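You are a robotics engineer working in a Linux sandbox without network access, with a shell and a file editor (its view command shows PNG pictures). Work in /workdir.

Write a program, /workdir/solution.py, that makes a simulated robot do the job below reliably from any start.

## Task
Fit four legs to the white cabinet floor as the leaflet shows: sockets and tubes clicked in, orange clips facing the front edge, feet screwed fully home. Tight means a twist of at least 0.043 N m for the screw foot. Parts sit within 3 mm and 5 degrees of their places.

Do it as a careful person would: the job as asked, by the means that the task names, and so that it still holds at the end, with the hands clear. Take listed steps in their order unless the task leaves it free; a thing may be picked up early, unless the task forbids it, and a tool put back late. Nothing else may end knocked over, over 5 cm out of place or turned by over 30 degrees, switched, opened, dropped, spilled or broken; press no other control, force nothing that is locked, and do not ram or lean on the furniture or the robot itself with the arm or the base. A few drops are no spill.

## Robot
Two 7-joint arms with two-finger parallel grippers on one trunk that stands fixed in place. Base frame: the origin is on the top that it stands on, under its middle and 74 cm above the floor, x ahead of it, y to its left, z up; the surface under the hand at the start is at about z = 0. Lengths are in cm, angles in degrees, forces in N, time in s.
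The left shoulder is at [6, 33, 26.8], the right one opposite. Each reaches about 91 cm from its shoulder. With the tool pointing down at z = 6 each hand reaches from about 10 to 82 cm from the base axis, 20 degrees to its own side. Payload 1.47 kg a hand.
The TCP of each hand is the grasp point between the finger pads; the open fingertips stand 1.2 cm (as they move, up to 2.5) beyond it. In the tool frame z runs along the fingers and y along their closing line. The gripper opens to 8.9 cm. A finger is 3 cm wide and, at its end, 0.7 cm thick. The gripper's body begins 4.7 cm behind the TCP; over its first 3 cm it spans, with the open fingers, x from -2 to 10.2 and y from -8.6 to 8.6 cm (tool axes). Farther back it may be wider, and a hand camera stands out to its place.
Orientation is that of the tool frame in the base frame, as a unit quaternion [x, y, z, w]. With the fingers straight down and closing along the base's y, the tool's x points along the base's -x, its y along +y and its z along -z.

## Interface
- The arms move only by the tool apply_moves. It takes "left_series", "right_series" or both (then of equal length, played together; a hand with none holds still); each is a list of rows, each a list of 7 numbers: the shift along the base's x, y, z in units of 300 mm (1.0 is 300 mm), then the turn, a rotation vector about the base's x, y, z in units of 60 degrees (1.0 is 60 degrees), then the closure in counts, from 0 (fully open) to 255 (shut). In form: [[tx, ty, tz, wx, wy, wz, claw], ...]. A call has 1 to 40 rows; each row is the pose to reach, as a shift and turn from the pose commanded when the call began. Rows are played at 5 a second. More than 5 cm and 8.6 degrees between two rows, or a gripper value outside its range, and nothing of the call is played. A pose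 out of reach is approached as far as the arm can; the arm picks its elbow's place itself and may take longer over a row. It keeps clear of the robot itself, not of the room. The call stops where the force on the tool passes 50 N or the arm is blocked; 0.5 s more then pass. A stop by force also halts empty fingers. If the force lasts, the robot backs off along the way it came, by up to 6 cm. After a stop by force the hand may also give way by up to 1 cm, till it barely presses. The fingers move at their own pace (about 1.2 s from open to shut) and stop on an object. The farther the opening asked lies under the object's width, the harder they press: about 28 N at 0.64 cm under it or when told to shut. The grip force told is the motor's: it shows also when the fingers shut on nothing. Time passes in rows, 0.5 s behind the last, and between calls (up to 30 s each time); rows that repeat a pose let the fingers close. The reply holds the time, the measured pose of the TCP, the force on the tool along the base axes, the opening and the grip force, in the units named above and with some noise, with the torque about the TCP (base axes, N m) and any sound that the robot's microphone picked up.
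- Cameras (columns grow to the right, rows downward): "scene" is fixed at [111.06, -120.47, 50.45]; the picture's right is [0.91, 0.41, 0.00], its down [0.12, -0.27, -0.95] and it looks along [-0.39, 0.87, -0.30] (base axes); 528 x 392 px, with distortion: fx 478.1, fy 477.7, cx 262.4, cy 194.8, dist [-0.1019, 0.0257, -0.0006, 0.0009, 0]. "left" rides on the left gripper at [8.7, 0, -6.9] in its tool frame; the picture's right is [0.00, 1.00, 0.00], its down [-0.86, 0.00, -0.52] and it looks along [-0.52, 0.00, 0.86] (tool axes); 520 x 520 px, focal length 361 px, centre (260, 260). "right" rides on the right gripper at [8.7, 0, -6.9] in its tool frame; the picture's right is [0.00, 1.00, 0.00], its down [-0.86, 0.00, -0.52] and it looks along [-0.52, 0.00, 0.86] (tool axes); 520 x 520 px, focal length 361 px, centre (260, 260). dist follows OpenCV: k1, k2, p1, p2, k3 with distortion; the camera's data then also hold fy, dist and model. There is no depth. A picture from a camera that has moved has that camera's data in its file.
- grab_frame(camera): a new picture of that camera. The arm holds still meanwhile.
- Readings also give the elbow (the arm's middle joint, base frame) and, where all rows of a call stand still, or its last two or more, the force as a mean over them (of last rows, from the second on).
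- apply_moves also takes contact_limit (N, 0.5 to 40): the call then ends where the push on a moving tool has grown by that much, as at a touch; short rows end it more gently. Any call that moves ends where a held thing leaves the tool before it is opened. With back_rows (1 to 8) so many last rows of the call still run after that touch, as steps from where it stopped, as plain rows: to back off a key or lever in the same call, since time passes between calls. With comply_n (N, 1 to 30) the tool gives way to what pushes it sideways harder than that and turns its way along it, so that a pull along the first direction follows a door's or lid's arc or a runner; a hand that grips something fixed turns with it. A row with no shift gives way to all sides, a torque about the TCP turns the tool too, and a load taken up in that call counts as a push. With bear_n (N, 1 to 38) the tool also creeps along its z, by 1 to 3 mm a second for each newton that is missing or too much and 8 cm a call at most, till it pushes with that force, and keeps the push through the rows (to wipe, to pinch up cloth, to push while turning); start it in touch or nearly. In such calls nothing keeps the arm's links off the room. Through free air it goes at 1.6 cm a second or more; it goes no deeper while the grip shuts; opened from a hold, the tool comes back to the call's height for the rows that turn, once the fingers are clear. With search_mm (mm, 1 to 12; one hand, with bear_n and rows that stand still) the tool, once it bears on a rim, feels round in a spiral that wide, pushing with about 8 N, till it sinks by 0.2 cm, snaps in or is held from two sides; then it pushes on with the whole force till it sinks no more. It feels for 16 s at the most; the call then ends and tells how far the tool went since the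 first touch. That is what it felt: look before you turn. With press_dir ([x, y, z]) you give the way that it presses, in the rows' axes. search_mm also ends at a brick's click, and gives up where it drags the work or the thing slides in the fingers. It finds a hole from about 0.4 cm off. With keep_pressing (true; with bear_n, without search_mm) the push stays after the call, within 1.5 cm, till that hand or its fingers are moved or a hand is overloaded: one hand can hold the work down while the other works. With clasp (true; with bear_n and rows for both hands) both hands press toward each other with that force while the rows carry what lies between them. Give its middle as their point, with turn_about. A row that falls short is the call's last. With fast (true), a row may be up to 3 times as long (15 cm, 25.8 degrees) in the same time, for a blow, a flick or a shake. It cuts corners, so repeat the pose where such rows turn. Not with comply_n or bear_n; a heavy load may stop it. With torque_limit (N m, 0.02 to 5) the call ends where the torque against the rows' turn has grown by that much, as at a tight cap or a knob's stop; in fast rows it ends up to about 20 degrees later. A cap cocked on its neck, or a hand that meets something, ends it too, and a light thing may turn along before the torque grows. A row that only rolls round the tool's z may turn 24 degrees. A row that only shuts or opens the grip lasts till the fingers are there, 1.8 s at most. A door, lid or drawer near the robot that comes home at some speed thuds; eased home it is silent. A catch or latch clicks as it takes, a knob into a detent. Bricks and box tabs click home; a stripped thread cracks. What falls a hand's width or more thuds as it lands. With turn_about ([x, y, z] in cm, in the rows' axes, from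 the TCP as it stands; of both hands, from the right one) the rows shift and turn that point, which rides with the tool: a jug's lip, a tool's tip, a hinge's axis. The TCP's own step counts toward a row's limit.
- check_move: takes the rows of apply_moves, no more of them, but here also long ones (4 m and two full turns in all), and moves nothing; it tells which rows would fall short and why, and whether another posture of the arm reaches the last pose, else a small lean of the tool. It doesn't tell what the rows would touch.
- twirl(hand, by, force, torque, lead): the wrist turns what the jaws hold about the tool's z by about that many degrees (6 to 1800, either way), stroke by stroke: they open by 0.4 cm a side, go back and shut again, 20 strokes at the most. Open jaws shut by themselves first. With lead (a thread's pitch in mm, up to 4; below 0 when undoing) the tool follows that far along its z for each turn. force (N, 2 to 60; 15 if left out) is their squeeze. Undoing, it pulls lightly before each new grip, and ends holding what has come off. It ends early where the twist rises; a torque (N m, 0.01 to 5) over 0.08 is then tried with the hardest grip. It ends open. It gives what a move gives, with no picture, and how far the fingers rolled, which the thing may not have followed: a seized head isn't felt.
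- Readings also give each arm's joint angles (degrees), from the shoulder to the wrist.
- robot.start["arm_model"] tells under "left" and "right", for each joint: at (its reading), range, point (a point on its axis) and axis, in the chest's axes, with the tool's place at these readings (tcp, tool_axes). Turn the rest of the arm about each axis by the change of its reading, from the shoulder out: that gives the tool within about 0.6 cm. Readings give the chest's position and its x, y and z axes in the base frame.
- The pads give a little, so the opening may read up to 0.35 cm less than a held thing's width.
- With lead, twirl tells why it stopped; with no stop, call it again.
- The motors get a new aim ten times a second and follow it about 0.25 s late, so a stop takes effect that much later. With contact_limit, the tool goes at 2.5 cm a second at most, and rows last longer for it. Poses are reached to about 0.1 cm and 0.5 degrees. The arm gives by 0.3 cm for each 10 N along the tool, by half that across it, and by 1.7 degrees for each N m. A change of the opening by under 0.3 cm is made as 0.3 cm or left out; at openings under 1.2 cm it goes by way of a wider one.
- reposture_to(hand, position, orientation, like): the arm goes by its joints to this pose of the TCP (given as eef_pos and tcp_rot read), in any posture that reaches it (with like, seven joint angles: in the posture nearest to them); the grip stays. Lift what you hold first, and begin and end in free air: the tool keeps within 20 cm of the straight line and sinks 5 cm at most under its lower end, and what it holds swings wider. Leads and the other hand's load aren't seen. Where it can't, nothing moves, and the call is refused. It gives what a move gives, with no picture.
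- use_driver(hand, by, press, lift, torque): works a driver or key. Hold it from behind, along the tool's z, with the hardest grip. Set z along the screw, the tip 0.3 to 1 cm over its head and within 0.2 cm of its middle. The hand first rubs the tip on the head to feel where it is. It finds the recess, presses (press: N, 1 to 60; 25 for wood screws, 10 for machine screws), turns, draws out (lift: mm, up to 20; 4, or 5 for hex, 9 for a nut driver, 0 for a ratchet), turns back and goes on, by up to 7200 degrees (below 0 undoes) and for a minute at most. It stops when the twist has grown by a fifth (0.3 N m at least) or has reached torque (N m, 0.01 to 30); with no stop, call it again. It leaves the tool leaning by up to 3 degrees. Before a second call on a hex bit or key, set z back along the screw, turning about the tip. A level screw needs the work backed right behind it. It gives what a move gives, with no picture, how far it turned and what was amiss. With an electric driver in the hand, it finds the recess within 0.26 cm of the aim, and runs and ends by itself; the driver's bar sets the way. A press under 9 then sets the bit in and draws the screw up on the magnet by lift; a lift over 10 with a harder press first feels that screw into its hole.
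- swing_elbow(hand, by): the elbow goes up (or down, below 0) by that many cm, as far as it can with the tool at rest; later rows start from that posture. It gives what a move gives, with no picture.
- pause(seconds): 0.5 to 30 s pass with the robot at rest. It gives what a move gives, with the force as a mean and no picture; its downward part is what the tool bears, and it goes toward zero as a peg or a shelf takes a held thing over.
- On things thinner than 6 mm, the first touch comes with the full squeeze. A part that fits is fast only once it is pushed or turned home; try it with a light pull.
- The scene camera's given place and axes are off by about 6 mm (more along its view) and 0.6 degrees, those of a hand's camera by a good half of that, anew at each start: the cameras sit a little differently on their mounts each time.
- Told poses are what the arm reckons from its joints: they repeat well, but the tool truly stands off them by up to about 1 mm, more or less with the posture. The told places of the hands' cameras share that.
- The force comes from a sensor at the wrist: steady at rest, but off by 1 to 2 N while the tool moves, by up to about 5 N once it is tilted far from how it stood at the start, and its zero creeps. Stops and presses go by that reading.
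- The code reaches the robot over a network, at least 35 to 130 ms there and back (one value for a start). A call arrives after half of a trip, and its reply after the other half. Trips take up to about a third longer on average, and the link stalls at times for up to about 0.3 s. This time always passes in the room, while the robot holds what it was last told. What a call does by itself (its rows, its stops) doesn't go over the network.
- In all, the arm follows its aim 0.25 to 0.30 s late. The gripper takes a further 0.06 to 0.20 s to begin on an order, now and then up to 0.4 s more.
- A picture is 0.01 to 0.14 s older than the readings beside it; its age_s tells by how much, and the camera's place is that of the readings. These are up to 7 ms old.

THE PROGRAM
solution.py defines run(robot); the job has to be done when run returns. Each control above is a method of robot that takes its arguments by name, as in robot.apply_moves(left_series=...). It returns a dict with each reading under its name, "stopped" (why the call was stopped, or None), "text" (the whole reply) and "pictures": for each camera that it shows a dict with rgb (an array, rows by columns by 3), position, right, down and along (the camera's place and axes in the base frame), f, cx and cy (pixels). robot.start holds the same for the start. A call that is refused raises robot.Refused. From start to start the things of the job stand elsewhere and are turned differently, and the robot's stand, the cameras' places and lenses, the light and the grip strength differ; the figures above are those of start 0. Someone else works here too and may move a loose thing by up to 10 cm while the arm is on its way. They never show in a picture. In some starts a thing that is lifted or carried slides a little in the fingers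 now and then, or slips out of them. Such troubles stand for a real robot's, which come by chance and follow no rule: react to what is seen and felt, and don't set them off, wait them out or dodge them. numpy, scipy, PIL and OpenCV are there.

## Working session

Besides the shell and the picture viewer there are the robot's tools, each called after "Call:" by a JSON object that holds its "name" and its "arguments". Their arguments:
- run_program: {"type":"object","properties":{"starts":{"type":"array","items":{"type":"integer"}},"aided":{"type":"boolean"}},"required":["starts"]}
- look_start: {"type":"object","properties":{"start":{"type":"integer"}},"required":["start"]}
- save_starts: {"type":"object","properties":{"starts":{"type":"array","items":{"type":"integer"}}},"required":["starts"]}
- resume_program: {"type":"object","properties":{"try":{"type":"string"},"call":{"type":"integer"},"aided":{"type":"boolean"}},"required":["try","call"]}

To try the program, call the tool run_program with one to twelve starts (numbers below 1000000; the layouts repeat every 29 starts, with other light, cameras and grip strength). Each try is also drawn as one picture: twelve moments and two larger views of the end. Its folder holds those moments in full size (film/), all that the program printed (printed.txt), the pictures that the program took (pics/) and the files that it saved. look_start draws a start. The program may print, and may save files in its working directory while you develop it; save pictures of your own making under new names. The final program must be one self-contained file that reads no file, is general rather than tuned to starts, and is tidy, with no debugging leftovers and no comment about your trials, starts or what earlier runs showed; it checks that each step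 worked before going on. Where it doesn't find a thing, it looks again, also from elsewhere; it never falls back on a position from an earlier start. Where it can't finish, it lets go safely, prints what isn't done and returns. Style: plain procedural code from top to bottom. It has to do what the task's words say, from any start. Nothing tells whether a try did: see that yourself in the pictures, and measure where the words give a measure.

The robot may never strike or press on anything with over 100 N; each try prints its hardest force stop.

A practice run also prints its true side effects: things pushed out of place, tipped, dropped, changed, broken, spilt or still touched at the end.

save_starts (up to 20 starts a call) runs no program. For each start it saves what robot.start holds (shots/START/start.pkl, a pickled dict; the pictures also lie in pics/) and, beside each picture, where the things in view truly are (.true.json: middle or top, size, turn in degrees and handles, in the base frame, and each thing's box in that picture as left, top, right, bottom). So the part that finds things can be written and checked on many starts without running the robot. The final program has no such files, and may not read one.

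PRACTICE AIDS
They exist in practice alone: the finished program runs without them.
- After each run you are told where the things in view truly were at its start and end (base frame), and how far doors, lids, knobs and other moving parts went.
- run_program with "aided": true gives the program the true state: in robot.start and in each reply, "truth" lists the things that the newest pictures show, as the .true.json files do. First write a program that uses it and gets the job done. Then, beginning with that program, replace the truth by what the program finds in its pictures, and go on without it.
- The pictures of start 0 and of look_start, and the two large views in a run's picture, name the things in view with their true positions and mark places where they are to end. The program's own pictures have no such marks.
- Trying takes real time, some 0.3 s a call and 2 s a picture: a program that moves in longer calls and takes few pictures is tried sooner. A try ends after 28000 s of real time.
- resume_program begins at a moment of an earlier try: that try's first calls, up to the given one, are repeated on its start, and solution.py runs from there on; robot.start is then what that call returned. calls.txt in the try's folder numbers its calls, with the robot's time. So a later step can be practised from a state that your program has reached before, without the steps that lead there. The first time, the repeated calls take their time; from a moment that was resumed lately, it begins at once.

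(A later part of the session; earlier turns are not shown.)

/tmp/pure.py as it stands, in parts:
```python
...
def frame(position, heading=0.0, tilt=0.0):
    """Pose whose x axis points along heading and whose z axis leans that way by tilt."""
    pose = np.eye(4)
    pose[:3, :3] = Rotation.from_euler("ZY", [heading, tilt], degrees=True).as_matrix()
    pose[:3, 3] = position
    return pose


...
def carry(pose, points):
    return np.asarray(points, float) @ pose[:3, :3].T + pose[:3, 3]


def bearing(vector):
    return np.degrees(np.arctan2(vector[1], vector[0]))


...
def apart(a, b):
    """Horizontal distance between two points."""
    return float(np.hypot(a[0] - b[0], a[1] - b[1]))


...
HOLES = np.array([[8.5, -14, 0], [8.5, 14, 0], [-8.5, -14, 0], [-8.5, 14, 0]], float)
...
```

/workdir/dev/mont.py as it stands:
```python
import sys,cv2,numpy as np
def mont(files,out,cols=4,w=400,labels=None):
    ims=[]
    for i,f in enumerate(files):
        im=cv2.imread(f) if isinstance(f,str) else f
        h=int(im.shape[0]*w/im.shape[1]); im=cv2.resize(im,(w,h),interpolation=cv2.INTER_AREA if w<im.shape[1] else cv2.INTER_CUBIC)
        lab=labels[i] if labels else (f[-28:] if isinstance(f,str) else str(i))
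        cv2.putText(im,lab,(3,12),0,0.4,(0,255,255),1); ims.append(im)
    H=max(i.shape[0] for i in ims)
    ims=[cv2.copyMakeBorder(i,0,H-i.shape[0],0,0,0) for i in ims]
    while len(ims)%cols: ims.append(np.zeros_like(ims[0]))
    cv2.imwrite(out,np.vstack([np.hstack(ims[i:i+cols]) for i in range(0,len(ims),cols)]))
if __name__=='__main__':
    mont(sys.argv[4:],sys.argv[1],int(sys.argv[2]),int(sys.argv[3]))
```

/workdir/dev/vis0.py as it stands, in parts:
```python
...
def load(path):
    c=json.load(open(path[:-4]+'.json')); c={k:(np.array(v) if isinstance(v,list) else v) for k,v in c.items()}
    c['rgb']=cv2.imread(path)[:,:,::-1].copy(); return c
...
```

Call:
{"name": "run_program", "arguments": {"starts": [7,15], "aided": true}}

```text
start 7: the program ran to its end; ended at 573 s after 386 calls; force stops 0; side effects: none; picture: runs/014_start7/film.png
truly, at the start (base frame, cm): cabinet floor panel middle [55.7, -9.8, 0.9], turned -2.0 degrees; toe kick clip middle [65.5, -40.6, 2.9], turned -170.0 degrees; toe kick clip middle [67.8, 17.8, 2.9], turned -10.0 degrees; leg socket middle [58.7, -47.0, 3.2], turned 100.0 degrees; leg tube middle [51.3, -48.3, 4.7], turned 100.0 degrees; screw foot middle [43.7, -49.6, 2.9], turned 100.0 degrees; leg socket middle [59.5, 15.6, 3.2], turned 80.0 degrees; leg tube middle [52.1, 16.9, 4.7], turned 80.0 degrees; screw foot middle [44.5, 18.2, 2.9], turned 80.0 degrees; leg socket middle [57.2, -38.3, 3.2], turned 100.0 degrees; leg tube middle [49.8, -39.6, 4.7], turned 100.0 degrees; screw foot middle [42.2, -40.9, 2.9], turned 100.0 degrees; leg socket middle [61.0, 24.3, 3.2], turned 80.0 degrees; leg tube middle [53.7, 25.6, 4.7], turned 80.0 degrees; screw foot middle [46.1, 26.9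, 2.9], turned 80.0 degrees; leg leaflet middle [22.7, -0.9, 13.3], turned 86.0 degrees
truly, at the end (base frame, cm): cabinet floor panel middle [53.4, -11.0, 0.9], turned -1.0 degrees; toe kick clip middle [67.2, -20.6, 5.7], turned -1.0 degrees; toe kick clip middle [39.2, -19.9, 5.7], turned 0.0 degrees; leg socket middle [67.6, -2.8, 2.8], turned 140.0 degrees; leg tube middle [67.6, -2.9, 6.6], turned 144.0 degrees; screw foot middle [67.2, -19.8, 11.0], turned 136.0 degrees; leg socket middle [39.6, -2.1, 2.8], turned 58.0 degrees; leg tube middle [39.6, -2.1, 6.6], turned 56.0 degrees; screw foot middle [39.6, -2.1, 11.0], turned 55.0 degrees; leg socket middle [67.2, -19.8, 2.8], turned 118.0 degrees; leg tube middle [67.2, -19.8, 6.6], turned 120.0 degrees; screw foot middle [67.6, -2.9, 11.0], turned 138.0 degrees; leg socket middle [39.2, -19.1, 2.8], turned 31.0 degrees; leg tube middle [39.2, -19.1, 6.6], turned 24.0 degrees; screw foot middle [39.2, -19.2, 11.0], turned 31.0 degrees; teal crew t-shirt middle [22.8, -51.3, 4.4], its own corners (two of the hem, then the upper outer ends) [[32.2, -50.5, 0.3], [21.8, -53.2, 0.2], [30.9, -38.4, 1.2], [29.7, -57.2, 0.1]], the middle of its top edge [11.8, -48.1, 0.4], 12% lying open
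Setback: the right arm fell short of its aim.
Setback: the left arm fell short of its aim.
Setback: the left arm fell short of its aim.
Setback: the left arm fell short of its aim.
Setback: the left arm fell short of its aim.
Setback: the right arm fell short of its aim.
Setback: the right arm fell short of its aim.
All four legs are fitted.

start 15: the program ran to its end; ended at 476 s after 306 calls; force stops 0; side effects: none; picture: runs/014_start15/film.png
truly, at the start (base frame, cm): cabinet floor panel middle [53.2, -6.8, 0.9], turned -88.0 degrees; toe kick clip middle [64.7, -48.1, 2.9], turned 160.0 degrees; toe kick clip middle [66.7, 22.3, 2.9], turned -1.0 degrees; leg socket middle [55.7, -50.4, 3.2], turned 70.0 degrees; leg tube middle [48.6, -47.8, 4.7], turned 70.0 degrees; screw foot middle [41.3, -45.3, 2.9], turned 70.0 degrees; leg socket middle [58.8, 18.7, 3.2], turned 89.0 degrees; leg tube middle [51.3, 18.8, 4.7], turned 89.0 degrees; screw foot middle [43.6, 18.9, 2.9], turned 89.0 degrees; leg socket middle [58.6, -42.1, 3.2], turned 70.0 degrees; leg tube middle [51.5, -39.6, 4.7], turned 70.0 degrees; screw foot middle [44.3, -37.0, 2.9], turned 70.0 degrees; leg socket middle [58.9, 27.5, 3.2], turned 89.0 degrees; leg tube middle [51.4, 27.6, 4.7], turned 89.0 degrees; screw foot middle [39.1, 34.1, 2.5], turned 84.0 degrees; leg leaflet middle [22.8, -2.3, 13.3], turned 83.0 degrees
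truly, at the end (base frame, cm): cabinet floor panel middle [53.2, -6.8, 0.9], turned -88.0 degrees; toe kick clip middle [44.3, -21.1, 5.7], turned -87.0 degrees; toe kick clip middle [66.6, 22.3, 2.9], turned -1.0 degrees; leg socket middle [45.1, -21.0, 2.8], turned 106.0 degrees; leg tube middle [45.1, -21.0, 6.6], turned 106.0 degrees; screw foot middle [41.3, -45.3, 2.9], turned 70.0 degrees; leg socket middle [61.3, 7.4, 2.8], turned 80.0 degrees; leg tube middle [61.3, 7.4, 6.6], turned 82.0 degrees; screw foot middle [43.6, 18.9, 2.9], turned 89.0 degrees; leg socket middle [62.1, -20.6, 2.8], turned 92.0 degrees; leg tube middle [62.1, -20.6, 6.6], turned 91.0 degrees; screw foot middle [44.3, -37.0, 2.9], turned 70.0 degrees; leg socket middle [44.3, 6.9, 2.8], turned 68.0 degrees; leg tube middle [44.3, 6.9, 6.6], turned 62.0 degrees; screw foot middle [39.1, 34.1, 2.5], turned 84.0 degrees; teal crew t-shirt middle [22.8, -51.3, 4.4], its own corners (two of the hem, then the upper outer ends) [[32.2, -50.5, 0.3], [21.8, -53.2, 0.2], [30.9, -38.4, 1.2], [29.7, -57.2, 0.1]], the middle of its top edge [11.8, -48.1, 0.4], 12% lying open
Setback: the right arm fell short of its aim.
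Setback: the right arm fell short of its aim.
Setback: the left arm fell short of its aim.
Setback: the left arm fell short of its aim.
Setback: the left arm fell short of its aim.
Setback: the left arm fell short of its aim.
Setback: the right arm fell short of its aim.
Setback: the right arm fell short of its aim.
Setback: the clip is no longer where it was.
Setback: the clip is no longer where it was.
Setback: the clip is no longer where it was.
Setback: the clip is no longer where it was.
Setback: the clip is no longer where it was.
Stopped: the clip could not be fitted.
```

```bash
cd /workdir; head -50 runs/014_start7/dbg.txt | cut -c1-230; echo ...; grep -n "!!\|leg \|held\|clip turn" runs/014_start7/dbg.txt | sed -n 5,60p | cut -c1-170; echo; grep "found clip\|!!" runs/014_start15/dbg.txt | tail -12 | cut -c1-200; grep -n "fell short\|reach" runs/014_start7/calls.txt | head -5
```

```text
  18   32.2 mount [ 8.91 -0.01 -7.14] score 1.00
  34   55.4 mount [ 8.51 -0.07 -6.73] score 1.00
  34   55.4 share ('left', 'right', 'left', 'right') [62.0, 65.0, 49.4, 71.2]
  36   60.3   found socket z36 [('[ 58.72 -47.04   3.24]', 0, 0, np.float64(1.0), '[ 0.02 -0.04  0.04]'), ('[ 57.21 -38.37   3.29]', 0, 0, np.float64(0.86), '[ 0.01 -0.07  0.09]')]
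  36   60.3 ok search ['right', 'socket']
  39   63.4   found socket z13 [('[ 57.21 -38.35   3.24]', 0, 0, np.float64(1.0), '[ 0.01 -0.05  0.04]'), ('[ 58.69 -47.01   3.25]', 0, 0, np.float64(0.93), '[-0.01 -0.01  0.05]')]
  41   64.6   found socket z9 [('[ 57.21 -38.34   3.26]', 0, 0, np.float64(1.0), '[ 0.01 -0.04  0.06]'), ('[ 58.69 -47.01   3.26]', 0, 0, np.float64(0.99), '[-0.01 -0.01  0.06]')]
  45   71.1 ok take ['right', 'socket', 1]
  48   74.5   held socket [-0.13  0.01  2.31] lean 0.1 err [-0.07 -0.02  0.02] true tilt 0 
  48   74.5   leg 1 [ 69.42 -18.8 ] local [0.   0.01] err  panel err [-0.   -0.07] 0.2 [55.7, -9.8, 0.9] -2.0
  51   77.1      . r 14 {'bear_n': 5, 'comply_n': 1} [69.53, -18.74, 5.97] F [-0.9, -0.3, 4.9] M [-0.06, 0.07, 0.01] o 3.96 q7 5.9  []
  52   80.5      . r 8 {'bear_n': 12, 'comply_n': 1} [69.51, -18.78, 5.62] F [-2.2, -0.1, 12.1] M [-0.03, 0.15, 0.01] o 3.96 q7 5.9  []
  53   82.8      . r 8 {'bear_n': 18, 'comply_n': 1} [69.46, -18.77, 5.51] F [-0.4, 0.5, 16.7] M [0.01, 0.01, 0.01] o 3.96 q7 6.0  []
  54   85.0      . r 8 {'bear_n': 22, 'comply_n': 1} [69.5, -18.75, 5.11] F [-0.7, 0.0, 22.1] M [0.06, 0.11, 0.01] o 3.96 q7 6.2  ['heard: snap']
  54   87.2 ok insert ['right', 'socket', 1]
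  55   88.8 ok fit_part ['socket', 1]
  56   90.5 !! search the right arm fell short of its aim
  60   95.0   found socket z36 [('[ 58.67 -46.93   3.18]', 0, 0, np.float64(1.0), '[-0.03  0.07 -0.02]')]
  60   95.0 ok search ['right', 'socket']
  63   98.3   found socket z13 [('[ 58.68 -47.02   3.25]', 0, 0, np.float64(0.99), '[-0.02 -0.02  0.05]')]
  65   99.5   found socket z9 [('[ 58.72 -47.03   3.24]', 0, 0, np.float64(1.0), '[ 0.02 -0.03  0.04]')]
  69  106.2 ok take ['right', 'socket', 3]
  72  111.2   held socket [-0.06  0.01  2.31] lean 0.1 err [-0.03  0.01  0.03] true tilt 0 
  72  111.2   leg 3 [69.95 -1.81] local [-0. -0.] err  panel err [-0.03 -0.03] 0.1 [55.7, -9.8, 0.9] -2.0
  73  111.2      . r 2 {} [70.04, -1.76, 8.51] F [0.0, 0.1, -0.6] M [0.01, 0.0, 0.01] o 4.07 q7 4.4  ['the right upper arm leant on something, up to 35 N', 'hardest press of base, trunk or arm so far: 34 N']
  74  112.6      . r 2 {'contact_limit': 7} [70.01, -1.68, 6.85] F [0.1, 0.1, -0.4] M [-0.01, 0.02, 0.01] o 4.07 q7 4.5  ['the right upper arm leant on something, up to 33 N', 'hardest press of base, trunk or arm so far: 34 N']
  75  113.9      . r 1 {} [70.07, -1.8, 6.8] F [0.1, 0.1, -0.3] M [-0.01, 0.03, 0.0] o 4.07 q7 4.5  ['the right upper arm leant on something, up to 39 N', 'hardest press of base, trunk or arm so far: 39 N']
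  76  114.8      . r 1 {} [69.98, -1.83, 6.34] F [0.0, -0.1, -0.2] M [0.01, 0.01, 0.0] o 4.07 q7 4.9  ['the right upper arm leant on something, up to 39 N', 'hardest press of base, trunk or arm so far: 39 N']
  77  115.6      . r 1 {} [69.94, -1.8, 6.76] F [0.0, -0.1, -0.3] M [0.02, 0.0, 0.01] o 4.07 q7 4.2  ['the right upper arm leant on something, up to 4 N', 'hardest press of base, trunk or arm so far: 39 N']
  78  116.4      . r 14 {'bear_n': 5, 'comply_n': 1} [69.98, -1.78, 5.97] F [-0.6, -0.2, 4.8] M [0.0, 0.05, 0.01] o 4.07 q7 4.3  ['the right upper arm leant on something, up to 7 N', 'hardest press of base, trunk or arm so far: 39
  79  119.8      . r 8 {'bear_n': 12, 'comply_n': 1} [69.94, -1.79, 5.62] F [0.1, -0.3, 10.4] M [-0.02, 0.04, 0.01] o 4.07 q7 4.5  ['hardest press of base, trunk or arm so far: 39 N']
  80  122.0      . r 8 {'bear_n': 18, 'comply_n': 1} [69.99, -1.79, 5.48] F [-1.0, -0.4, 17.6] M [0.0, 0.08, 0.02] o 4.07 q7 4.4  ['hardest press of base, trunk or arm so far: 39 N']
  81  124.3      . r 8 {'bear_n': 22, 'comply_n': 1} [69.98, -1.79, 4.98] F [1.2, 1.1, 19.9] M [0.0, 0.01, 0.07] o 4.07 q7 4.5  ['heard: snap', 'hardest press of base, trunk or arm so far: 39 N']
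  81  126.5 ok insert ['right', 'socket', 3]
  82  126.5      . r 8 {'bear_n': 2, 'comply_n': 1} [69.94, -1.81, 4.98] F [2.1, 1.0, 2.3] M [0.01, 0.04, 0.01] o 4.07 q7 4.4  ['hardest press of base, trunk or arm so far: 39 N']
  83  128.7      . r 3 {'contact_limit': 15} [67.65, -2.91, 5.02] F [4.9, 2.8, 1.6] M [0.14, -0.19, 0.03] o 4.07 q7 6.0  ['hardest press of base, trunk or arm so far: 39 N']
  83  130.4 ok draw_panel_near ['right']
  84  130.4      . r 1 {} [67.65, -2.91, 5.02] F [-0.2, 0.0, -0.3] M [0.01, -0.03, 0.0] o 6.16 q7 6.0  ['hardest press of base, trunk or arm so far: 39 N']
  84  132.3 ok fit_part ['socket', 3]
  85  132.3      . r 4 {} [67.34, -2.97, 18.56] F [-0.1, -0.2, -1.0] M [0.03, -0.01, 0.0] o 6.16 q7 4.3  ['hardest press of base, trunk or arm so far: 39 N']
  86  133.7      . r 3 {} [63.97, -4.79, 25.21] F [-0.2, -0.2, -0.1] M [0.04, -0.02, 0.0] o 6.16 q7 4.7  ['hardest press of base, trunk or arm so far: 39 N']
  87  135.1      . r 13 {} [39.97, -43.0, 29.98] F [0.2, 0.1, -0.7] M [0.01, 0.03, 0.0] o 6.16 q7 1.8  ['hardest press of base, trunk or arm so far: 39 N']
  88  138.3      . l 15 {} [49.96, -8.05, 35.91] F [-0.1, 0.2, -0.2] M [-0.01, -0.03, 0.01] o 8.89 q7 56.7  ['hardest press of base, trunk or arm so far: 39 N']
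  90  142.1      . l 10 {} [50.01, 25.02, 36.02] F [0.0, -0.3, -0.4] M [0.04, -0.02, 0.02] o 8.89 q7 12.4  ['hardest press of base, trunk or arm so far: 39 N']
  91  145.0   found socket z36 [('[60.98 24.26  3.15]', 0, 0, np.float64(1.0), '[-0.02 -0.04 -0.05]'), ('[59.49 15.62  3.16]', 0, 0, np.float64(0.98), '[-0.01  0.02 -0.04]')]
  91  145.0 ok search ['left', 'socket']
  92  145.0      . l 6 {} [61.03, 24.27, 21.0] F [-0.1, -0.2, 0.4] M [0.05, -0.03, 0.02] o 6.19 q7 0.6  ['hardest press of base, trunk or arm so far: 39 N']
  93  147.2      . l 3 {} [60.95, 24.23, 13.35] F [0.1, 0.2, 0.2] M [-0.03, 0.0, 0.02] o 6.19 q7 0.6  ['hardest press of base, trunk or arm so far: 39 N']
  94  148.5   found socket z13 [('[61.03 24.17  3.16]', 0, 0, np.float64(1.0), '[ 0.03 -0.13 -0.04]'), ('[59.54 15.52  3.15]', 0, 0, np.float64(1.0), '[ 0.04 -0.08 -0.05]')]
  95  148.5      . l 2 {} [61.05, 24.18, 8.86] F [0.2, 0.0, 0.3] M [0.0, 0.0, 0.01] o 6.19 q7 0.8  ['hardest press of base, trunk or arm so far: 39 N']
...
24:  72  111.2   leg 3 [69.95 -1.81] local [-0. -0.] err  panel err [-0.03 -0.03] 0.1 [55.7, -9.8, 0.9] -2.0
59: 103  161.3   held socket [-0.03  0.06  2.32] lean 0.2 err [-0.03  0.15  0.05] true tilt 1 
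60: 103  161.3   leg 0 [ 39.16 -19.21] local [-0. -0.] err  panel err [-0.1   0.05] 0.0 [53.4, -11.0, 0.9] -1.0
72: 112  178.2 !! search the left arm fell short of its aim
90: 128  198.3   held socket [-0.03  0.05  2.23] lean 0.1 err [-0.04  0.06  0.04] true tilt 0 
91: 128  198.3   leg 2 [39.62 -2.19] local [-0.01  0.  ] err  panel err [0.05 0.03] -0.2 [53.4, -11.0, 0.9] -1.0
103: 137  215.1 !! search the left arm fell short of its aim
120: 152  233.8   held tube [-0.11  0.05  3.41] lean 0.5 err [-0.07  0.13  0.1 ] true tilt 1 
121: 152  233.8   leg 0 [ 39.16 -19.18] local [-0.01  0.  ] err [-0.04 -0.08] panel err [-0.04 -0.01] -0.3 [53.4, -11.0, 0.9] -1.0
132: 160  248.1 !! search the left arm fell short of its aim
150: 176  268.1   held tube [-0.2   0.05  3.34] lean 0.0 err [-0.13  0.05  0.19] true tilt 1 
151: 176  268.1   leg 2 [39.63 -2.15] local [-0.01  0.01] err [-0.07 -0.05] panel err [0.09 0.09] -0.1 [53.4, -11.0, 0.9] -1.0
164: 186  284.5 !! search the left arm fell short of its aim
182: 202  305.6   held tube [-0.08 -0.    3.3 ] lean 0.2 err [-0.07  0.05 -0.02] true tilt 1 
183: 202  305.6   leg 1 [ 67.19 -19.91] local [-0.    0.01] err [-0.01 -0.01] panel err [-0.04 -0.15] -0.1 [53.4, -11.0, 0.9] -1.0
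196: 212  321.9 !! search the right arm fell short of its aim
214: 228  340.4   held tube [-0.14  0.01  3.41] lean 0.3 err [-0.03  0.02  0.15] true tilt 0 
215: 228  340.4   leg 3 [67.64 -2.91] local [-0.    0.01] err [ 0.04 -0.01] panel err [ 0.02 -0.03] -0.6 [53.4, -11.0, 0.9] -1.0
228: 238  357.0 !! search the right arm fell short of its aim
248: 256  382.9   held clip [-0.07 -0.    2.05] lean 2.8 err [-0.12 -0.02 -0.  ] true tilt 3 dyaw -0.2
249: 256  382.9   leg 1 [ 67.26 -19.9 ] local [-0.    0.01] err [0.06 0.  ] panel err [ 0.08 -0.05] -0.4 [53.4, -11.0, 0.9] -1.0
262: 267  404.0   leg 1 [ 67.21 -19.98] local [ 0. -0.] err [ 0.01 -0.08] panel err [ 0.04 -0.1 ] -0.5 [53.4, -11.0, 0.9] -1.0
263: 267  404.0   clip turn 0.5 true 0.0 [ 67.31 -19.95   5.7 ]
282: 283  427.9   held clip [0.05 0.05 2.06] lean 0.2 err [-0.02  0.09  0.14] true tilt 0 dyaw 0.3
283: 283  427.9   leg 0 [ 39.19 -19.17] local [-0.01 -0.  ] err [-0.01 -0.07] panel err [-0.02  0.02] -0.2 [53.4, -11.0, 0.9] -1.0
294: 292  442.4   leg 0 [ 39.12 -19.3 ] local [-0.02 -0.01] err [-0.08 -0.2 ] panel err [-0.07 -0.12] -0.3 [53.4, -11.0, 0.9] -1.0
295: 292  442.4   clip turn 1.3 true 1.0 [ 39.2  -19.15   5.7 ]
313: 307  462.5   held foot [0.03 0.04 2.9 ] lean 0.3 err [0.02 0.1  0.06] true tilt 0 
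314: 307  462.5   leg 0 [ 39.2  -19.25] local [ 0. -0.] err [ 0.   -0.15] panel err [-0.03 -0.03] -0.2 [53.4, -11.0, 0.9] -1.0
341: 329  491.4   held foot [ 0.15 -0.04  2.78] lean 0.1 err [ 0.21  0.07 -0.16] true tilt 0 
342: 329  491.4   leg 2 [39.6  -2.18] local [-0.01  0.01] err [-0.1  -0.08] panel err [0.03 0.02] -0.2 [53.4, -11.0, 0.9] -1.0
370: 352  522.5   held foot [-0.1   0.02  2.91] lean 0.3 err [-0.04  0.05  0.01] true tilt 0 
371: 352  522.5   leg 1 [ 67.19 -19.85] local [0.   0.01] err [-0.01 -0.05] panel err [-0.   -0.03] -0.4 [53.4, -11.0, 0.9] -1.0
400: 376  556.0   held foot [-0.06  0.    3.  ] lean 0.1 err [-0.02  0.03  0.05] true tilt 0 
401: 376  556.0   leg 3 [67.64 -2.89] local [-0.    0.01] err [0.04 0.01] panel err [ 0.02 -0.03] -0.5 [53.4, -11.0, 0.9] -1.0

 281  431.6   found clip z12 []
 281  431.6 !! take the clip is no longer where it was
 285  438.4   found clip z36 [('[66.93 22.95  2.11]', 0, -92, np.float64(0.83), '[ 0.32 -0.1  -0.79]')]
 288  443.6   found clip z12 []
 288  443.6 !! take the clip is no longer where it was
 292  450.5   found clip z36 [('[67.04 22.93  2.14]', 0, -92, np.float64(0.81), '[ 0.43 -0.12 -0.76]')]
 295  455.8   found clip z12 []
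 295  455.8 !! take the clip is no longer where it was
 299  462.6   found clip z36 [('[66.95 22.92  2.08]', 0, -91, np.float64(0.83), '[ 0.34 -0.13 -0.82]')]
 302  467.8   found clip z12 []
 302  467.8 !! take the clip is no longer where it was
 304  471.2 !! fit_part the clip could not be fitted
```

```bash
cd /workdir; sed -n 55,58p runs/014_start7/calls.txt | cut -c1-400; grep -l "leant" runs/*/calls.txt runs/*/printed.txt; cat dev/tab.py | head -20; cat > dev/t10.py <<'E'
exec(open('/workdir/dev/off.py').read())
import json
SH={'left':np.array([6,33.,26.8]),'right':np.array([6,-33.,26.8])}
for s in range(29):
    T={}
    for f in glob.glob(f'shots/{s}/pics/*.true.json'):
        j=json.load(open(f)); j=j['things'] if isinstance(j,dict) else j
        for t in j: T[t['name']]=t
    p=T['cabinet floor panel']; P=frame((*p['centre'][:2],1.8),p['yaw']-90); H=carry(P,HOLES)
    sh=[a+b for a in itertools.permutations(SH) for b in itertools.permutations(SH)]
    c=min(sh,key=lambda c:sorted(apart(H[i],SH[c[i]]) for i in range(4))[::-1])
    l=T.get('leg leaflet'); out=[]
    for i in range(4):
        r=apart(H[i],SH[c[i]]); d=np.nan
        if l:
            ridge=carry(frame((*l['centre'][:2],26.5),l['yaw']),[[x,0,0] for x in np.linspace(-21,21,43)])
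            D=np.hypot(r-7.6,2.9); el=np.degrees(np.arccos(min(1,(29.7**2+D*D-35.1**2)/(2*29.7*D)))+np.arctan2(2.9,r-7.6))
            arm=carry(frame(SH[c[i]],bearing(H[i]-SH[c[i]]),-el),[[x,0,0] for x in np.linspace(0,29.7,31)])
            d=np.linalg.norm(arm[:,None]-ridge[None],axis=2).min()
        out.append('%s%.1f/%.1f'%(c[i][0],r,d))
    print(s,p['centre'][:2],p['yaw'],l and l['centre'][:2],l and l['yaw'],*out)
E
python3 dev/t10.py
```

```text
55 88.8 s apply_moves
56 90.5 s apply_moves
57 91.3 s apply_moves
58 92.3 s apply_moves
runs/009_start2/printed.txt
import json,pickle,glob,numpy as np
def things(s):
    T={}
    for c in ['scene','left','right']:
        for t in json.load(open(f'shots/{s}/pics/000_{c}.true.json'))['things']:
            T[(t['name'],tuple(t['centre']))]=t
    return list(T.values())
if __name__=='__main__':
  for s in range(29):
    d=pickle.load(open(f'shots/{s}/start.pkl','rb'))
    print('==',s,d['left_eef_pos'],d['right_eef_pos'],d['chest position'],d['left_joint angles'][-1],d['right_joint angles'][-1])
    T=things(s)
    for n in sorted(set(t['name'] for t in T)):
        print('  ',n,[(t['centre'],t['yaw'])+((t['tilt'],) if t['tilt'] else ()) for t in T if t['name']==n], set(tuple(t['size']) for t in T if t['name']==n))
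0 [56.2, -8.2] 94.0 None None r60.7/nan l63.6/nan r43.9/nan l49.3/nan
1 [49.8, -8.1] 92.0 None None r54.0/nan l58.3/nan r37.3/nan l44.3/nan
2 [54.9, -20.1] 88.0 None None r56.9/nan l70.0/nan r39.9/nan l56.4/nan
3 [50.9, -7.9] 95.0 [21.8, -5.4] 91.0 r55.9/13.6 l58.4/17.8 r39.1/17.0 l44.8/21.5
4 [53.2, -7.0] 98.0 None None r59.1/nan l59.2/nan r42.2/nan l45.9/nan
5 [57.1, -9.2] 94.0 [23.0, 2.5] 79.0 r61.4/16.0 l64.8/13.1 r44.6/18.8 l50.6/19.9
6 [49.7, -4.9] 89.0 [22.0, 3.1] 85.0 r53.8/18.0 l57.7/14.7 r37.8/20.4 l42.7/18.8
7 [55.7, -9.8] -2.0 [22.7, -0.9] 86.0 l61.9/15.5 r65.0/12.3 l49.4/19.4 r71.2/5.9
8 [57.3, -4.9] 91.0 [24.9, 0.8] 102.0 r61.7/18.2 l64.1/11.8 r45.3/24.6 l48.9/16.4
9 [55.4, -14.9] -7.0 None None l64.6/nan r62.8/nan l52.5/nan r69.0/nan
10 [52.9, -7.8] 88.0 None None r56.0/nan l62.1/nan r39.6/nan l47.1/nan
11 [51.4, -7.2] 88.0 None None r54.6/nan l60.5/nan r38.4/nan l45.5/nan
12 [51.4, -13.0] 92.0 [22.2, -3.8] 89.0 r54.7/14.7 l62.1/15.1 r37.8/17.5 l48.7/20.1
13 [54.4, -5.9] 86.0 [24.1, 1.0] 81.0 r57.3/16.2 l63.2/14.7 r41.3/19.1 l47.6/21.5
14 [55.7, -3.1] -176.0 None None l68.5/nan r51.3/nan r68.1/nan l58.3/nan
15 [53.2, -6.8] -88.0 [22.8, -2.3] 83.0 l46.3/21.9 r41.0/16.7 l60.8/16.6 r57.6/13.6
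16 [56.0, -13.3] 96.0 None None r60.3/nan l65.1/nan r43.3/nan l52.1/nan
17 [55.5, -9.8] 85.0 None None r57.4/nan l66.2/nan r41.0/nan l50.8/nan
18 [52.8, -6.8] 89.0 [20.1, -3.0] 97.0 r56.4/14.9 l61.3/14.2 r40.0/18.3 l46.3/17.5
19 [52.6, -8.0] 96.0 None None r57.8/nan l59.6/nan r40.9/nan l46.1/nan
20 [54.0, -5.7] 90.0 [23.5, 1.9] 83.0 r58.0/16.6 l61.7/14.7 r41.7/19.7 l46.6/20.4
21 [52.2, -6.5] 88.0 [19.6, -3.0] 79.0 r55.6/11.4 l60.9/16.3 r39.4/13.1 l45.8/21.4
22 [56.6, -7.1] 102.0 None None r63.4/nan l61.2/nan r46.4/nan l48.4/nan
23 [55.2, -9.4] -84.0 None None l49.0/nan r43.1/nan l62.6/nan r60.1/nan
24 [53.5, -8.9] 84.0 [21.1, -5.1] 95.0 r55.3/14.6 l64.3/14.7 r39.2/17.8 l48.7/19.3
25 [58.6, -5.5] 91.0 [25.6, -3.0] 78.0 r62.8/12.1 l65.5/16.0 r46.3/16.4 l50.3/24.4
26 [54.8, -4.8] 91.0 None None r59.3/nan l61.8/nan r42.9/nan l46.7/nan
27 [51.0, -7.6] 89.0 [23.8, -2.5] 88.0 r54.4/16.0 l60.0/16.5 r38.1/19.1 l45.3/21.6
28 [52.4, -9.4] 82.0 None None r53.6/nan l64.1/nan r37.7/nan l48.4/nan
```

```bash
cd /workdir; cat dev/build.sh; wc -l src/*.py dev/shim.py; cat src/a_model.py src/b_vision.py
```

```text
#!/bin/sh
cd /workdir; cat src/*.py > /tmp/pure.py; if [ "$1" = pure ]; then cp /tmp/pure.py solution.py; else cat /tmp/pure.py dev/shim.py $1 > solution.py; fi; python3 -m py_compile solution.py && wc -l solution.py
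   96 src/a_model.py
  231 src/b_vision.py
   90 src/c_parts.py
  158 src/d_motion.py
  319 src/e_job.py
   70 dev/shim.py
  964 total
"""Fit four legs to the cabinet floor: sockets, tubes, toe-kick clips, screw feet.

Lengths are in cm, angles in degrees, forces in N.  A pose is a 4 x 4 matrix in the base frame.
Things are located by fitting the outlines of their known shapes to the hand cameras' pictures.
"""
import itertools
from types import SimpleNamespace

import cv2
import numpy as np
from scipy.spatial.transform import Rotation


# ---------------------------------------------------------------- geometry

def frame(position, heading=0.0, tilt=0.0):
    """Pose whose x axis points along heading and whose z axis leans that way by tilt."""
    pose = np.eye(4)
    pose[:3, :3] = Rotation.from_euler("ZY", [heading, tilt], degrees=True).as_matrix()
    pose[:3, 3] = position
    return pose


def nudge(pose, change, axes=np.eye(3)):
    """Shift a pose by change[:3] and turn it by the rotation vector change[3:], both in axes."""
    moved = pose.copy()
    moved[:3, :3] = Rotation.from_rotvec(axes @ change[3:], degrees=True).as_matrix() @ pose[:3, :3]
    moved[:3, 3] += axes @ change[:3]
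    return moved


def carry(pose, points):
    return np.asarray(points, float) @ pose[:3, :3].T + pose[:3, 3]


def bearing(vector):
    return np.degrees(np.arctan2(vector[1], vector[0]))


def wrap(angle, period=360.0):
    return (angle + period / 2) % period - period / 2


def lean(pose):
    return np.degrees(np.arccos(np.clip(pose[2, 2], -1, 1)))


def apart(a, b):
    """Horizontal distance between two points."""
    return float(np.hypot(a[0] - b[0], a[1] - b[1]))


def ramp(value, zero, one):
    return np.clip((value - zero) / (one - zero), 0, 1)


def drum(radius, low, high):
    angles = np.linspace(0, 2 * np.pi, 40, endpoint=False)
    return np.array([[radius * np.cos(a), radius * np.sin(a), z] for z in (low, high) for a in angles])


def box(xs, ys, zs):
    return np.array(list(itertools.product(xs, ys, zs)), float)


# ---------------------------------------------------------------- the kit

PANEL_TOP = 1.8
BOARD_TOP = 2.2
PANEL_HALF = np.array([13.5, 19.0])     # the panel's x axis points to its front edge
HOLES = np.array([[8.5, -14, 0], [8.5, 14, 0], [-8.5, -14, 0], [-8.5, 14, 0]], float)
FRONT_LEGS = (0, 1)
HOLE_RADIUS = 0.75
LABEL = np.array([11.6, 0, 0])
LABEL_LENGTH = 11.0

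# Convex pieces of each part, about its middle (the clip: about its ring, plate along x).
SHAPE = {
    "socket": [drum(0.7, -2.2, -1.0), drum(2.8, -1.0, -0.6), drum(2.04, -0.6, 2.23)],
    "tube": [drum(1.6, -4.2, 4.25)],
    "clip": [drum(2.05, -0.7, 0.7), box((1.9, 3.15), (-0.6, 0.6), (-0.7, 0.7)),
             box((3.15, 3.5), (-2, 2), (-0.7, 0.7))],
    "foot": [drum(1.07, -2.35, 1.06), drum(2.52, 1.06, 2.42)],
}
COLOUR = {"socket": "black", "tube": "black", "clip": "orange", "foot": "grey"}
HOME = {"socket": 2.8, "tube": 6.6, "clip": 5.7, "foot": 9.8}       # height of the fitted part's middle
STORED = {"socket": 3.2, "tube": 4.7, "clip": 2.9, "foot": 2.9}     # the same on a board
FALLEN = {"socket": (30, 105, 180), "tube": (90,), "clip": (), "foot": (67, 180)}   # tilts it can rest at


def solid(kind, pose):
    return [carry(pose, piece) for piece in SHAPE[kind]]


def underside(kind, pose):
    return min(piece[:, 2].min() for piece in solid(kind, pose))


# ---------------------------------------------------------------- pictures

GAMMA = 2.2


def make_view(picture, tool, opening, mount, white):
    """A picture with its corrected camera pose, colour maps and the fingers that hide a part of it."""
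    linear = cv2.GaussianBlur((np.asarray(picture["rgb"], np.float32) / np.float32(white)) ** GAMMA, (0, 0), 0.7)
    rgb = linear ** (1 / GAMMA)
    red, green, blue = rgb.transpose(2, 0, 1)
    light = rgb.mean(axis=2)
    warmth, redness = (red - blue) / np.sqrt(red + 0.1), (red - green) / np.sqrt(red + 0.1)
    neutral = ramp(warmth, 0.28, 0.19) * ramp(warmth, -0.22, -0.12)
    colours = {
        "black": neutral * ramp(light, 0.6, 0.42),
        "grey": neutral * ramp(light, 0.06, 0.13),
        "white": neutral * ramp(light, 0.3, 0.45),
        "hole": ramp(light, 0.65, 0.4),
        "blue": ramp(warmth, -0.2, -0.4),
        "orange": ramp(redness, 0.22, 0.3),
    }
    tip = 1.3 + 1.3 * np.sqrt(max(0.0, 1 - (opening / 8.9) ** 2))
    finger = np.vstack([box((-1.6, 1.6), (opening / 2, opening / 2 + 1.0), (tip,)),
                        box((-1.6, 1.6), (opening / 2, 7.0), (-4.7,))])
    return SimpleNamespace(
        rgb=rgb, linear=linear, colours=colours, camera=tool @ mount, tool=tool, focal=picture["f"],
        centre=np.array([picture["cx"], picture["cy"]]),
        fingers=[carry(tool, finger * [1, side, 1]) for side in (1, -1)])


def project(view, points):
    local = (np.asarray(points, float) - view.camera[:3, 3]) @ view.camera[:3, :3]
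    return view.centre + view.focal * local[..., :2] / np.maximum(local[..., 2:], 0.5)


def cast(view, pixel, height):
    """The point at this height that shows at this pixel."""
    ray = view.camera[:3, :3] @ np.append((np.asarray(pixel) - view.centre) / view.focal, 1)
    return view.camera[:3, 3] + ray * (height - view.camera[2, 3]) / min(ray[2], -0.05)


def sample(image, pixels):
    pixels = np.atleast_2d(pixels).astype(np.float32)
    grid = pixels if pixels.ndim == 3 else pixels[None]
    values = cv2.remap(image, grid, None, cv2.INTER_LINEAR, borderMode=cv2.BORDER_REPLICATE)
    return values if pixels.ndim == 3 else values[0]


def hull(view, piece):
    """Corners of a convex piece's outline: in space, in the picture, and the sides' outward normals."""
    pixels = project(view, piece)
    order = cv2.convexHull(pixels.astype(np.float32), returnPoints=False)[:, 0]
    sides = pixels[np.roll(order, -1)] - pixels[order]
    normals = sides[:, ::-1] * [1, -1] / (np.linalg.norm(sides, axis=1, keepdims=True) + 1e-9)
    return piece[order], pixels[order], normals


def in_sight(view, pixels, covers=()):
    """Which pixels lie in the picture, clear of the fingers and of the covering pieces."""
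    clear = np.all((pixels > 4) & (pixels < np.array(view.rgb.shape[1::-1]) - 5), axis=1)
    for piece in [*view.fingers, *covers]:
        clear &= outside(hull(view, piece), pixels) > 3
    return clear


def outside(shape, pixels):
    _, corners, normals = shape
    return (pixels @ normals.T - np.sum(corners * normals, axis=1)).max(axis=1)


def outline(view, pieces):
    """Points along the joint outline of convex pieces, with their outward normals in the picture."""
    shapes = [hull(view, piece) for piece in pieces]
    points, normals = [], []
    for shape in shapes:
        corners, pixels, sides = shape
        lengths = np.linalg.norm(np.roll(pixels, -1, axis=0) - pixels, axis=1)
        ends = np.cumsum(lengths)
        along = np.linspace(0, ends[-1], int(np.clip(ends[-1] / 3, 16, 400)), endpoint=False)
        side = np.minimum(np.searchsorted(ends, along, "right"), len(ends) - 1)
        rest = ((ends[side] - along) / (lengths[side] + 1e-9))[:, None]
        spots = corners[side] * rest + np.roll(corners, -1, axis=0)[side] * (1 - rest)
        free = np.ones(len(spots), bool)
        for other in shapes:
            if other is not shape:
                free &= outside(other, project(view, spots)) > 0.5
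        points.append(spots[free])
        normals.append(sides[side][free])
    return np.vstack(points), np.vstack(normals)


def edges(view, colour, points, normals, reach, covers=()):
    """Look across an outline for the edge of a colour, up to reach pixels to either side.

    Gives for the points in sight: the point, the pixels it moves across the outline for each cm
    along the base axes, the pixels to the edge that was found, and how distinct that is (0 to 1).
    """
    seen = in_sight(view, project(view, points), covers)
    points, normals = points[seen], normals[seen]
    if not len(points):
        return points, points, np.zeros(0), np.zeros(0)
    pixels = project(view, points)
    steps = np.arange(-reach - 3, reach + 4)
    lines = pixels[:, None] + steps[None, :, None] * normals[:, None]
    rgb, linear, paint = (sample(image, lines) for image in (view.rgb, view.linear, view.colours[colour]))
    jump = np.linalg.norm(linear[:, 2:] - linear[:, :-2], axis=2)
    ridge = jump[:, 2:-2] >= np.maximum(jump[:, 1:-3], jump[:, 3:-1])
    contrast = np.linalg.norm(rgb[:, 4:-2] - rgb[:, 2:-4], axis=2)
    proof = ridge * np.sqrt(contrast) * np.maximum(paint[:, :-6], paint[:, 1:-5]) * (1 - 0.6 * paint[:, 6:])
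    best = np.argmax(proof * np.exp(-0.7 * (steps[3:-3] / reach) ** 2), axis=1)
    rows = np.arange(len(best))
    before, peak, after = (jump[rows, best + k] for k in (1, 2, 3))
    offset = steps[3:-3][best] + np.clip(0.5 * (after - before) / (2 * peak - before - after + 1e-6), -0.5, 0.5)
    slope = np.column_stack([np.sum((project(view, points + 0.01 * axis) - pixels) * normals, axis=1) / 0.01
                             for axis in np.eye(3)])
    return points, slope, offset, ramp(proof[rows, best], 0.08, 0.3)


def leverage(points, slope, origin, axes):
    """Pixels that outline points move for a shift along, and a turn about, the axes through origin."""
    return np.hstack([slope @ axes, np.radians(np.cross(points - origin, slope) @ axes)])


def trust(offset, distinct, reach):
    return distinct / (1 + (offset / max(0.6, reach / 4)) ** 2)


def fit(measure, guess, slack, reaches, axes=np.eye(3)):
    """Move a pose till its outline lies on the edges that measure(pose, reach) finds.

    slack tells how far the guess may be off along and about the axes.  Gives the pose and the
    share of its outline in sight that lies on an edge.
    """
    stiffness = np.diag(1 / np.maximum(slack, 1e-4) ** 2)
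    change = np.zeros(6)
    pose = guess
    for reach in reaches:
        points, slope, offset, distinct = measure(pose, reach)
        if len(points) < 12:
            return guess, 0.0
        gain = leverage(points, slope, pose[:3, 3], axes)
        weighted = gain.T * trust(offset, distinct, reach) / max(1.0, reach / 3) ** 2
        change += np.linalg.solve(weighted @ gain + stiffness, weighted @ offset - stiffness @ change)
        pose = nudge(guess, change, axes)
    _, _, offset, distinct = measure(pose, 3)
    return pose, float(np.sum(distinct * ramp(np.abs(offset), 2.0, 1.0)) / max(len(offset), 30))


def part_edges(view, kind, floor=None, covers=()):
    """A measure for fit(): the outline of a part, as far as it stands above the floor."""
    def measure(pose, reach):
        pieces = solid(kind, pose)
        if floor is not None:
            pieces = [np.maximum(piece, [-np.inf, -np.inf, floor]) for piece in pieces]
        return edges(view, COLOUR[kind], *outline(view, pieces), reach, covers)
    return measure


def panel_edges(view, covers=(), holes=range(4)):
    """A measure for fit(): the panel's open holes and those top edges that show no side face."""
    def measure(panel, reach):
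        points, normals = [], []
        camera = carry(np.linalg.inv(panel), view.camera[:3, 3])
        for axis, sign in itertools.product((0, 1), (1, -1)):
            if sign * camera[axis] < PANEL_HALF[axis] - 0.5:
                line = np.zeros((60, 3))
                line[:, axis] = sign * PANEL_HALF[axis]
                line[:, 1 - axis] = np.linspace(-0.97, 0.97, 60) * PANEL_HALF[1 - axis]
                line = carry(panel, line)
                way = project(view, line + 0.01 * panel[:3, 1 - axis]) - project(view, line)
                normal = way[:, ::-1] * [1, -1] / (np.linalg.norm(way, axis=1, keepdims=True) + 1e-9)
                outward = project(view, line + 0.01 * sign * panel[:3, axis]) - project(view, line)
                points.append(line)
                normals.append(normal * np.sign(np.sum(normal * outward, axis=1, keepdims=True)))
        found = [edges(view, "white", np.vstack(points), np.vstack(normals), reach, covers)]
        for leg in holes:
            rim = carry(panel, drum(HOLE_RADIUS, 0, 0)[:40] + HOLES[leg])
            found.append(edges(view, "hole", *outline(view, [rim]), reach, covers))
        return tuple(np.concatenate(column) for column in zip(*found))
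    return measure


# ---------------------------------------------------------------- finding the panel

def find_panel(view, covers=(), holes=range(4)):
    """The pose of the panel's top face, from its blue label and its edges, or None."""
    blue = cv2.morphologyEx((view.colours["blue"] > 0.5).astype(np.uint8), cv2.MORPH_CLOSE, np.ones((7, 7)))
    face = box(np.linspace(-12, 9, 8), np.linspace(-17.5, 17.5, 12), (0,))
    best, best_score = None, 0.65
    for border in cv2.findContours(blue, cv2.RETR_EXTERNAL, cv2.CHAIN_APPROX_SIMPLE)[0]:
        corners = np.float32([cast(view, pixel, PANEL_TOP)[:2] for pixel in border[:, 0]])
        middle, size, angle = cv2.minAreaRect(corners)
        if not (6 < max(size) < 13 and 1.5 < min(size) < 4.5):
            continue
        for turn, side in itertools.product((0, 180), (0, 1, -1)):
            guess = frame((*middle, PANEL_TOP), angle + turn + 90 * (size[0] > size[1]))
            guess[:3, 3] = carry(guess, [0, side * (LABEL_LENGTH - max(size)) / 2, 0] - LABEL)
            if coverage(view, "white", carry(guess, face), covers) > 0.8:
                panel, score = fit(panel_edges(view, covers, holes), guess, [2, 2, 1, 1, 1, 5], (16, 12, 8, 5, 3, 3))
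                if score > best_score:
                    best, best_score = frame((*panel[:2, 3], PANEL_TOP), bearing(panel[:, 0])), score
    return best


def coverage(view, colour, points, covers=()):
    """How much of these points has the colour, if half of them are in sight."""
    pixels = project(view, points)
    seen = in_sight(view, pixels, covers)
    return float(sample(view.colours[colour], pixels[seen]).mean()) if seen.mean() > 0.5 else 0.0


def solve_mount(views, mount, panel):
    """Correct a camera's mount and the panel's pose till all views of the panel agree."""
    free = np.array([0.6] * 3 + [0.7] * 3 + [3, 3, 1e-4, 1e-4, 1e-4, 3])
    change = np.zeros(12)
    for reach in (24, 16, 10, 6, 4, 3, 3):
        normal, pull, scores = np.diag(free ** -2), -change / free ** 2, []
        for view in views:
            view.camera = view.tool @ nudge(mount, change[:6], mount[:3, :3])
            pose = nudge(panel, change[6:])
            points, slope, offset, distinct = panel_edges(view)(pose, reach)
            gain = np.hstack([-leverage(points, slope, view.camera[:3, 3], view.camera[:3, :3]),
                              leverage(points, slope, pose[:3, 3], np.eye(3))])
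            weighted = gain.T * trust(offset, distinct, reach)
            normal += weighted @ gain
            pull += weighted @ offset
            scores.extend(distinct * ramp(np.abs(offset), 2.5, 1.5))
        change += np.linalg.solve(normal, pull)
    return nudge(mount, change[:6], mount[:3, :3]), nudge(panel, change[6:]), float(np.mean(scores))
```

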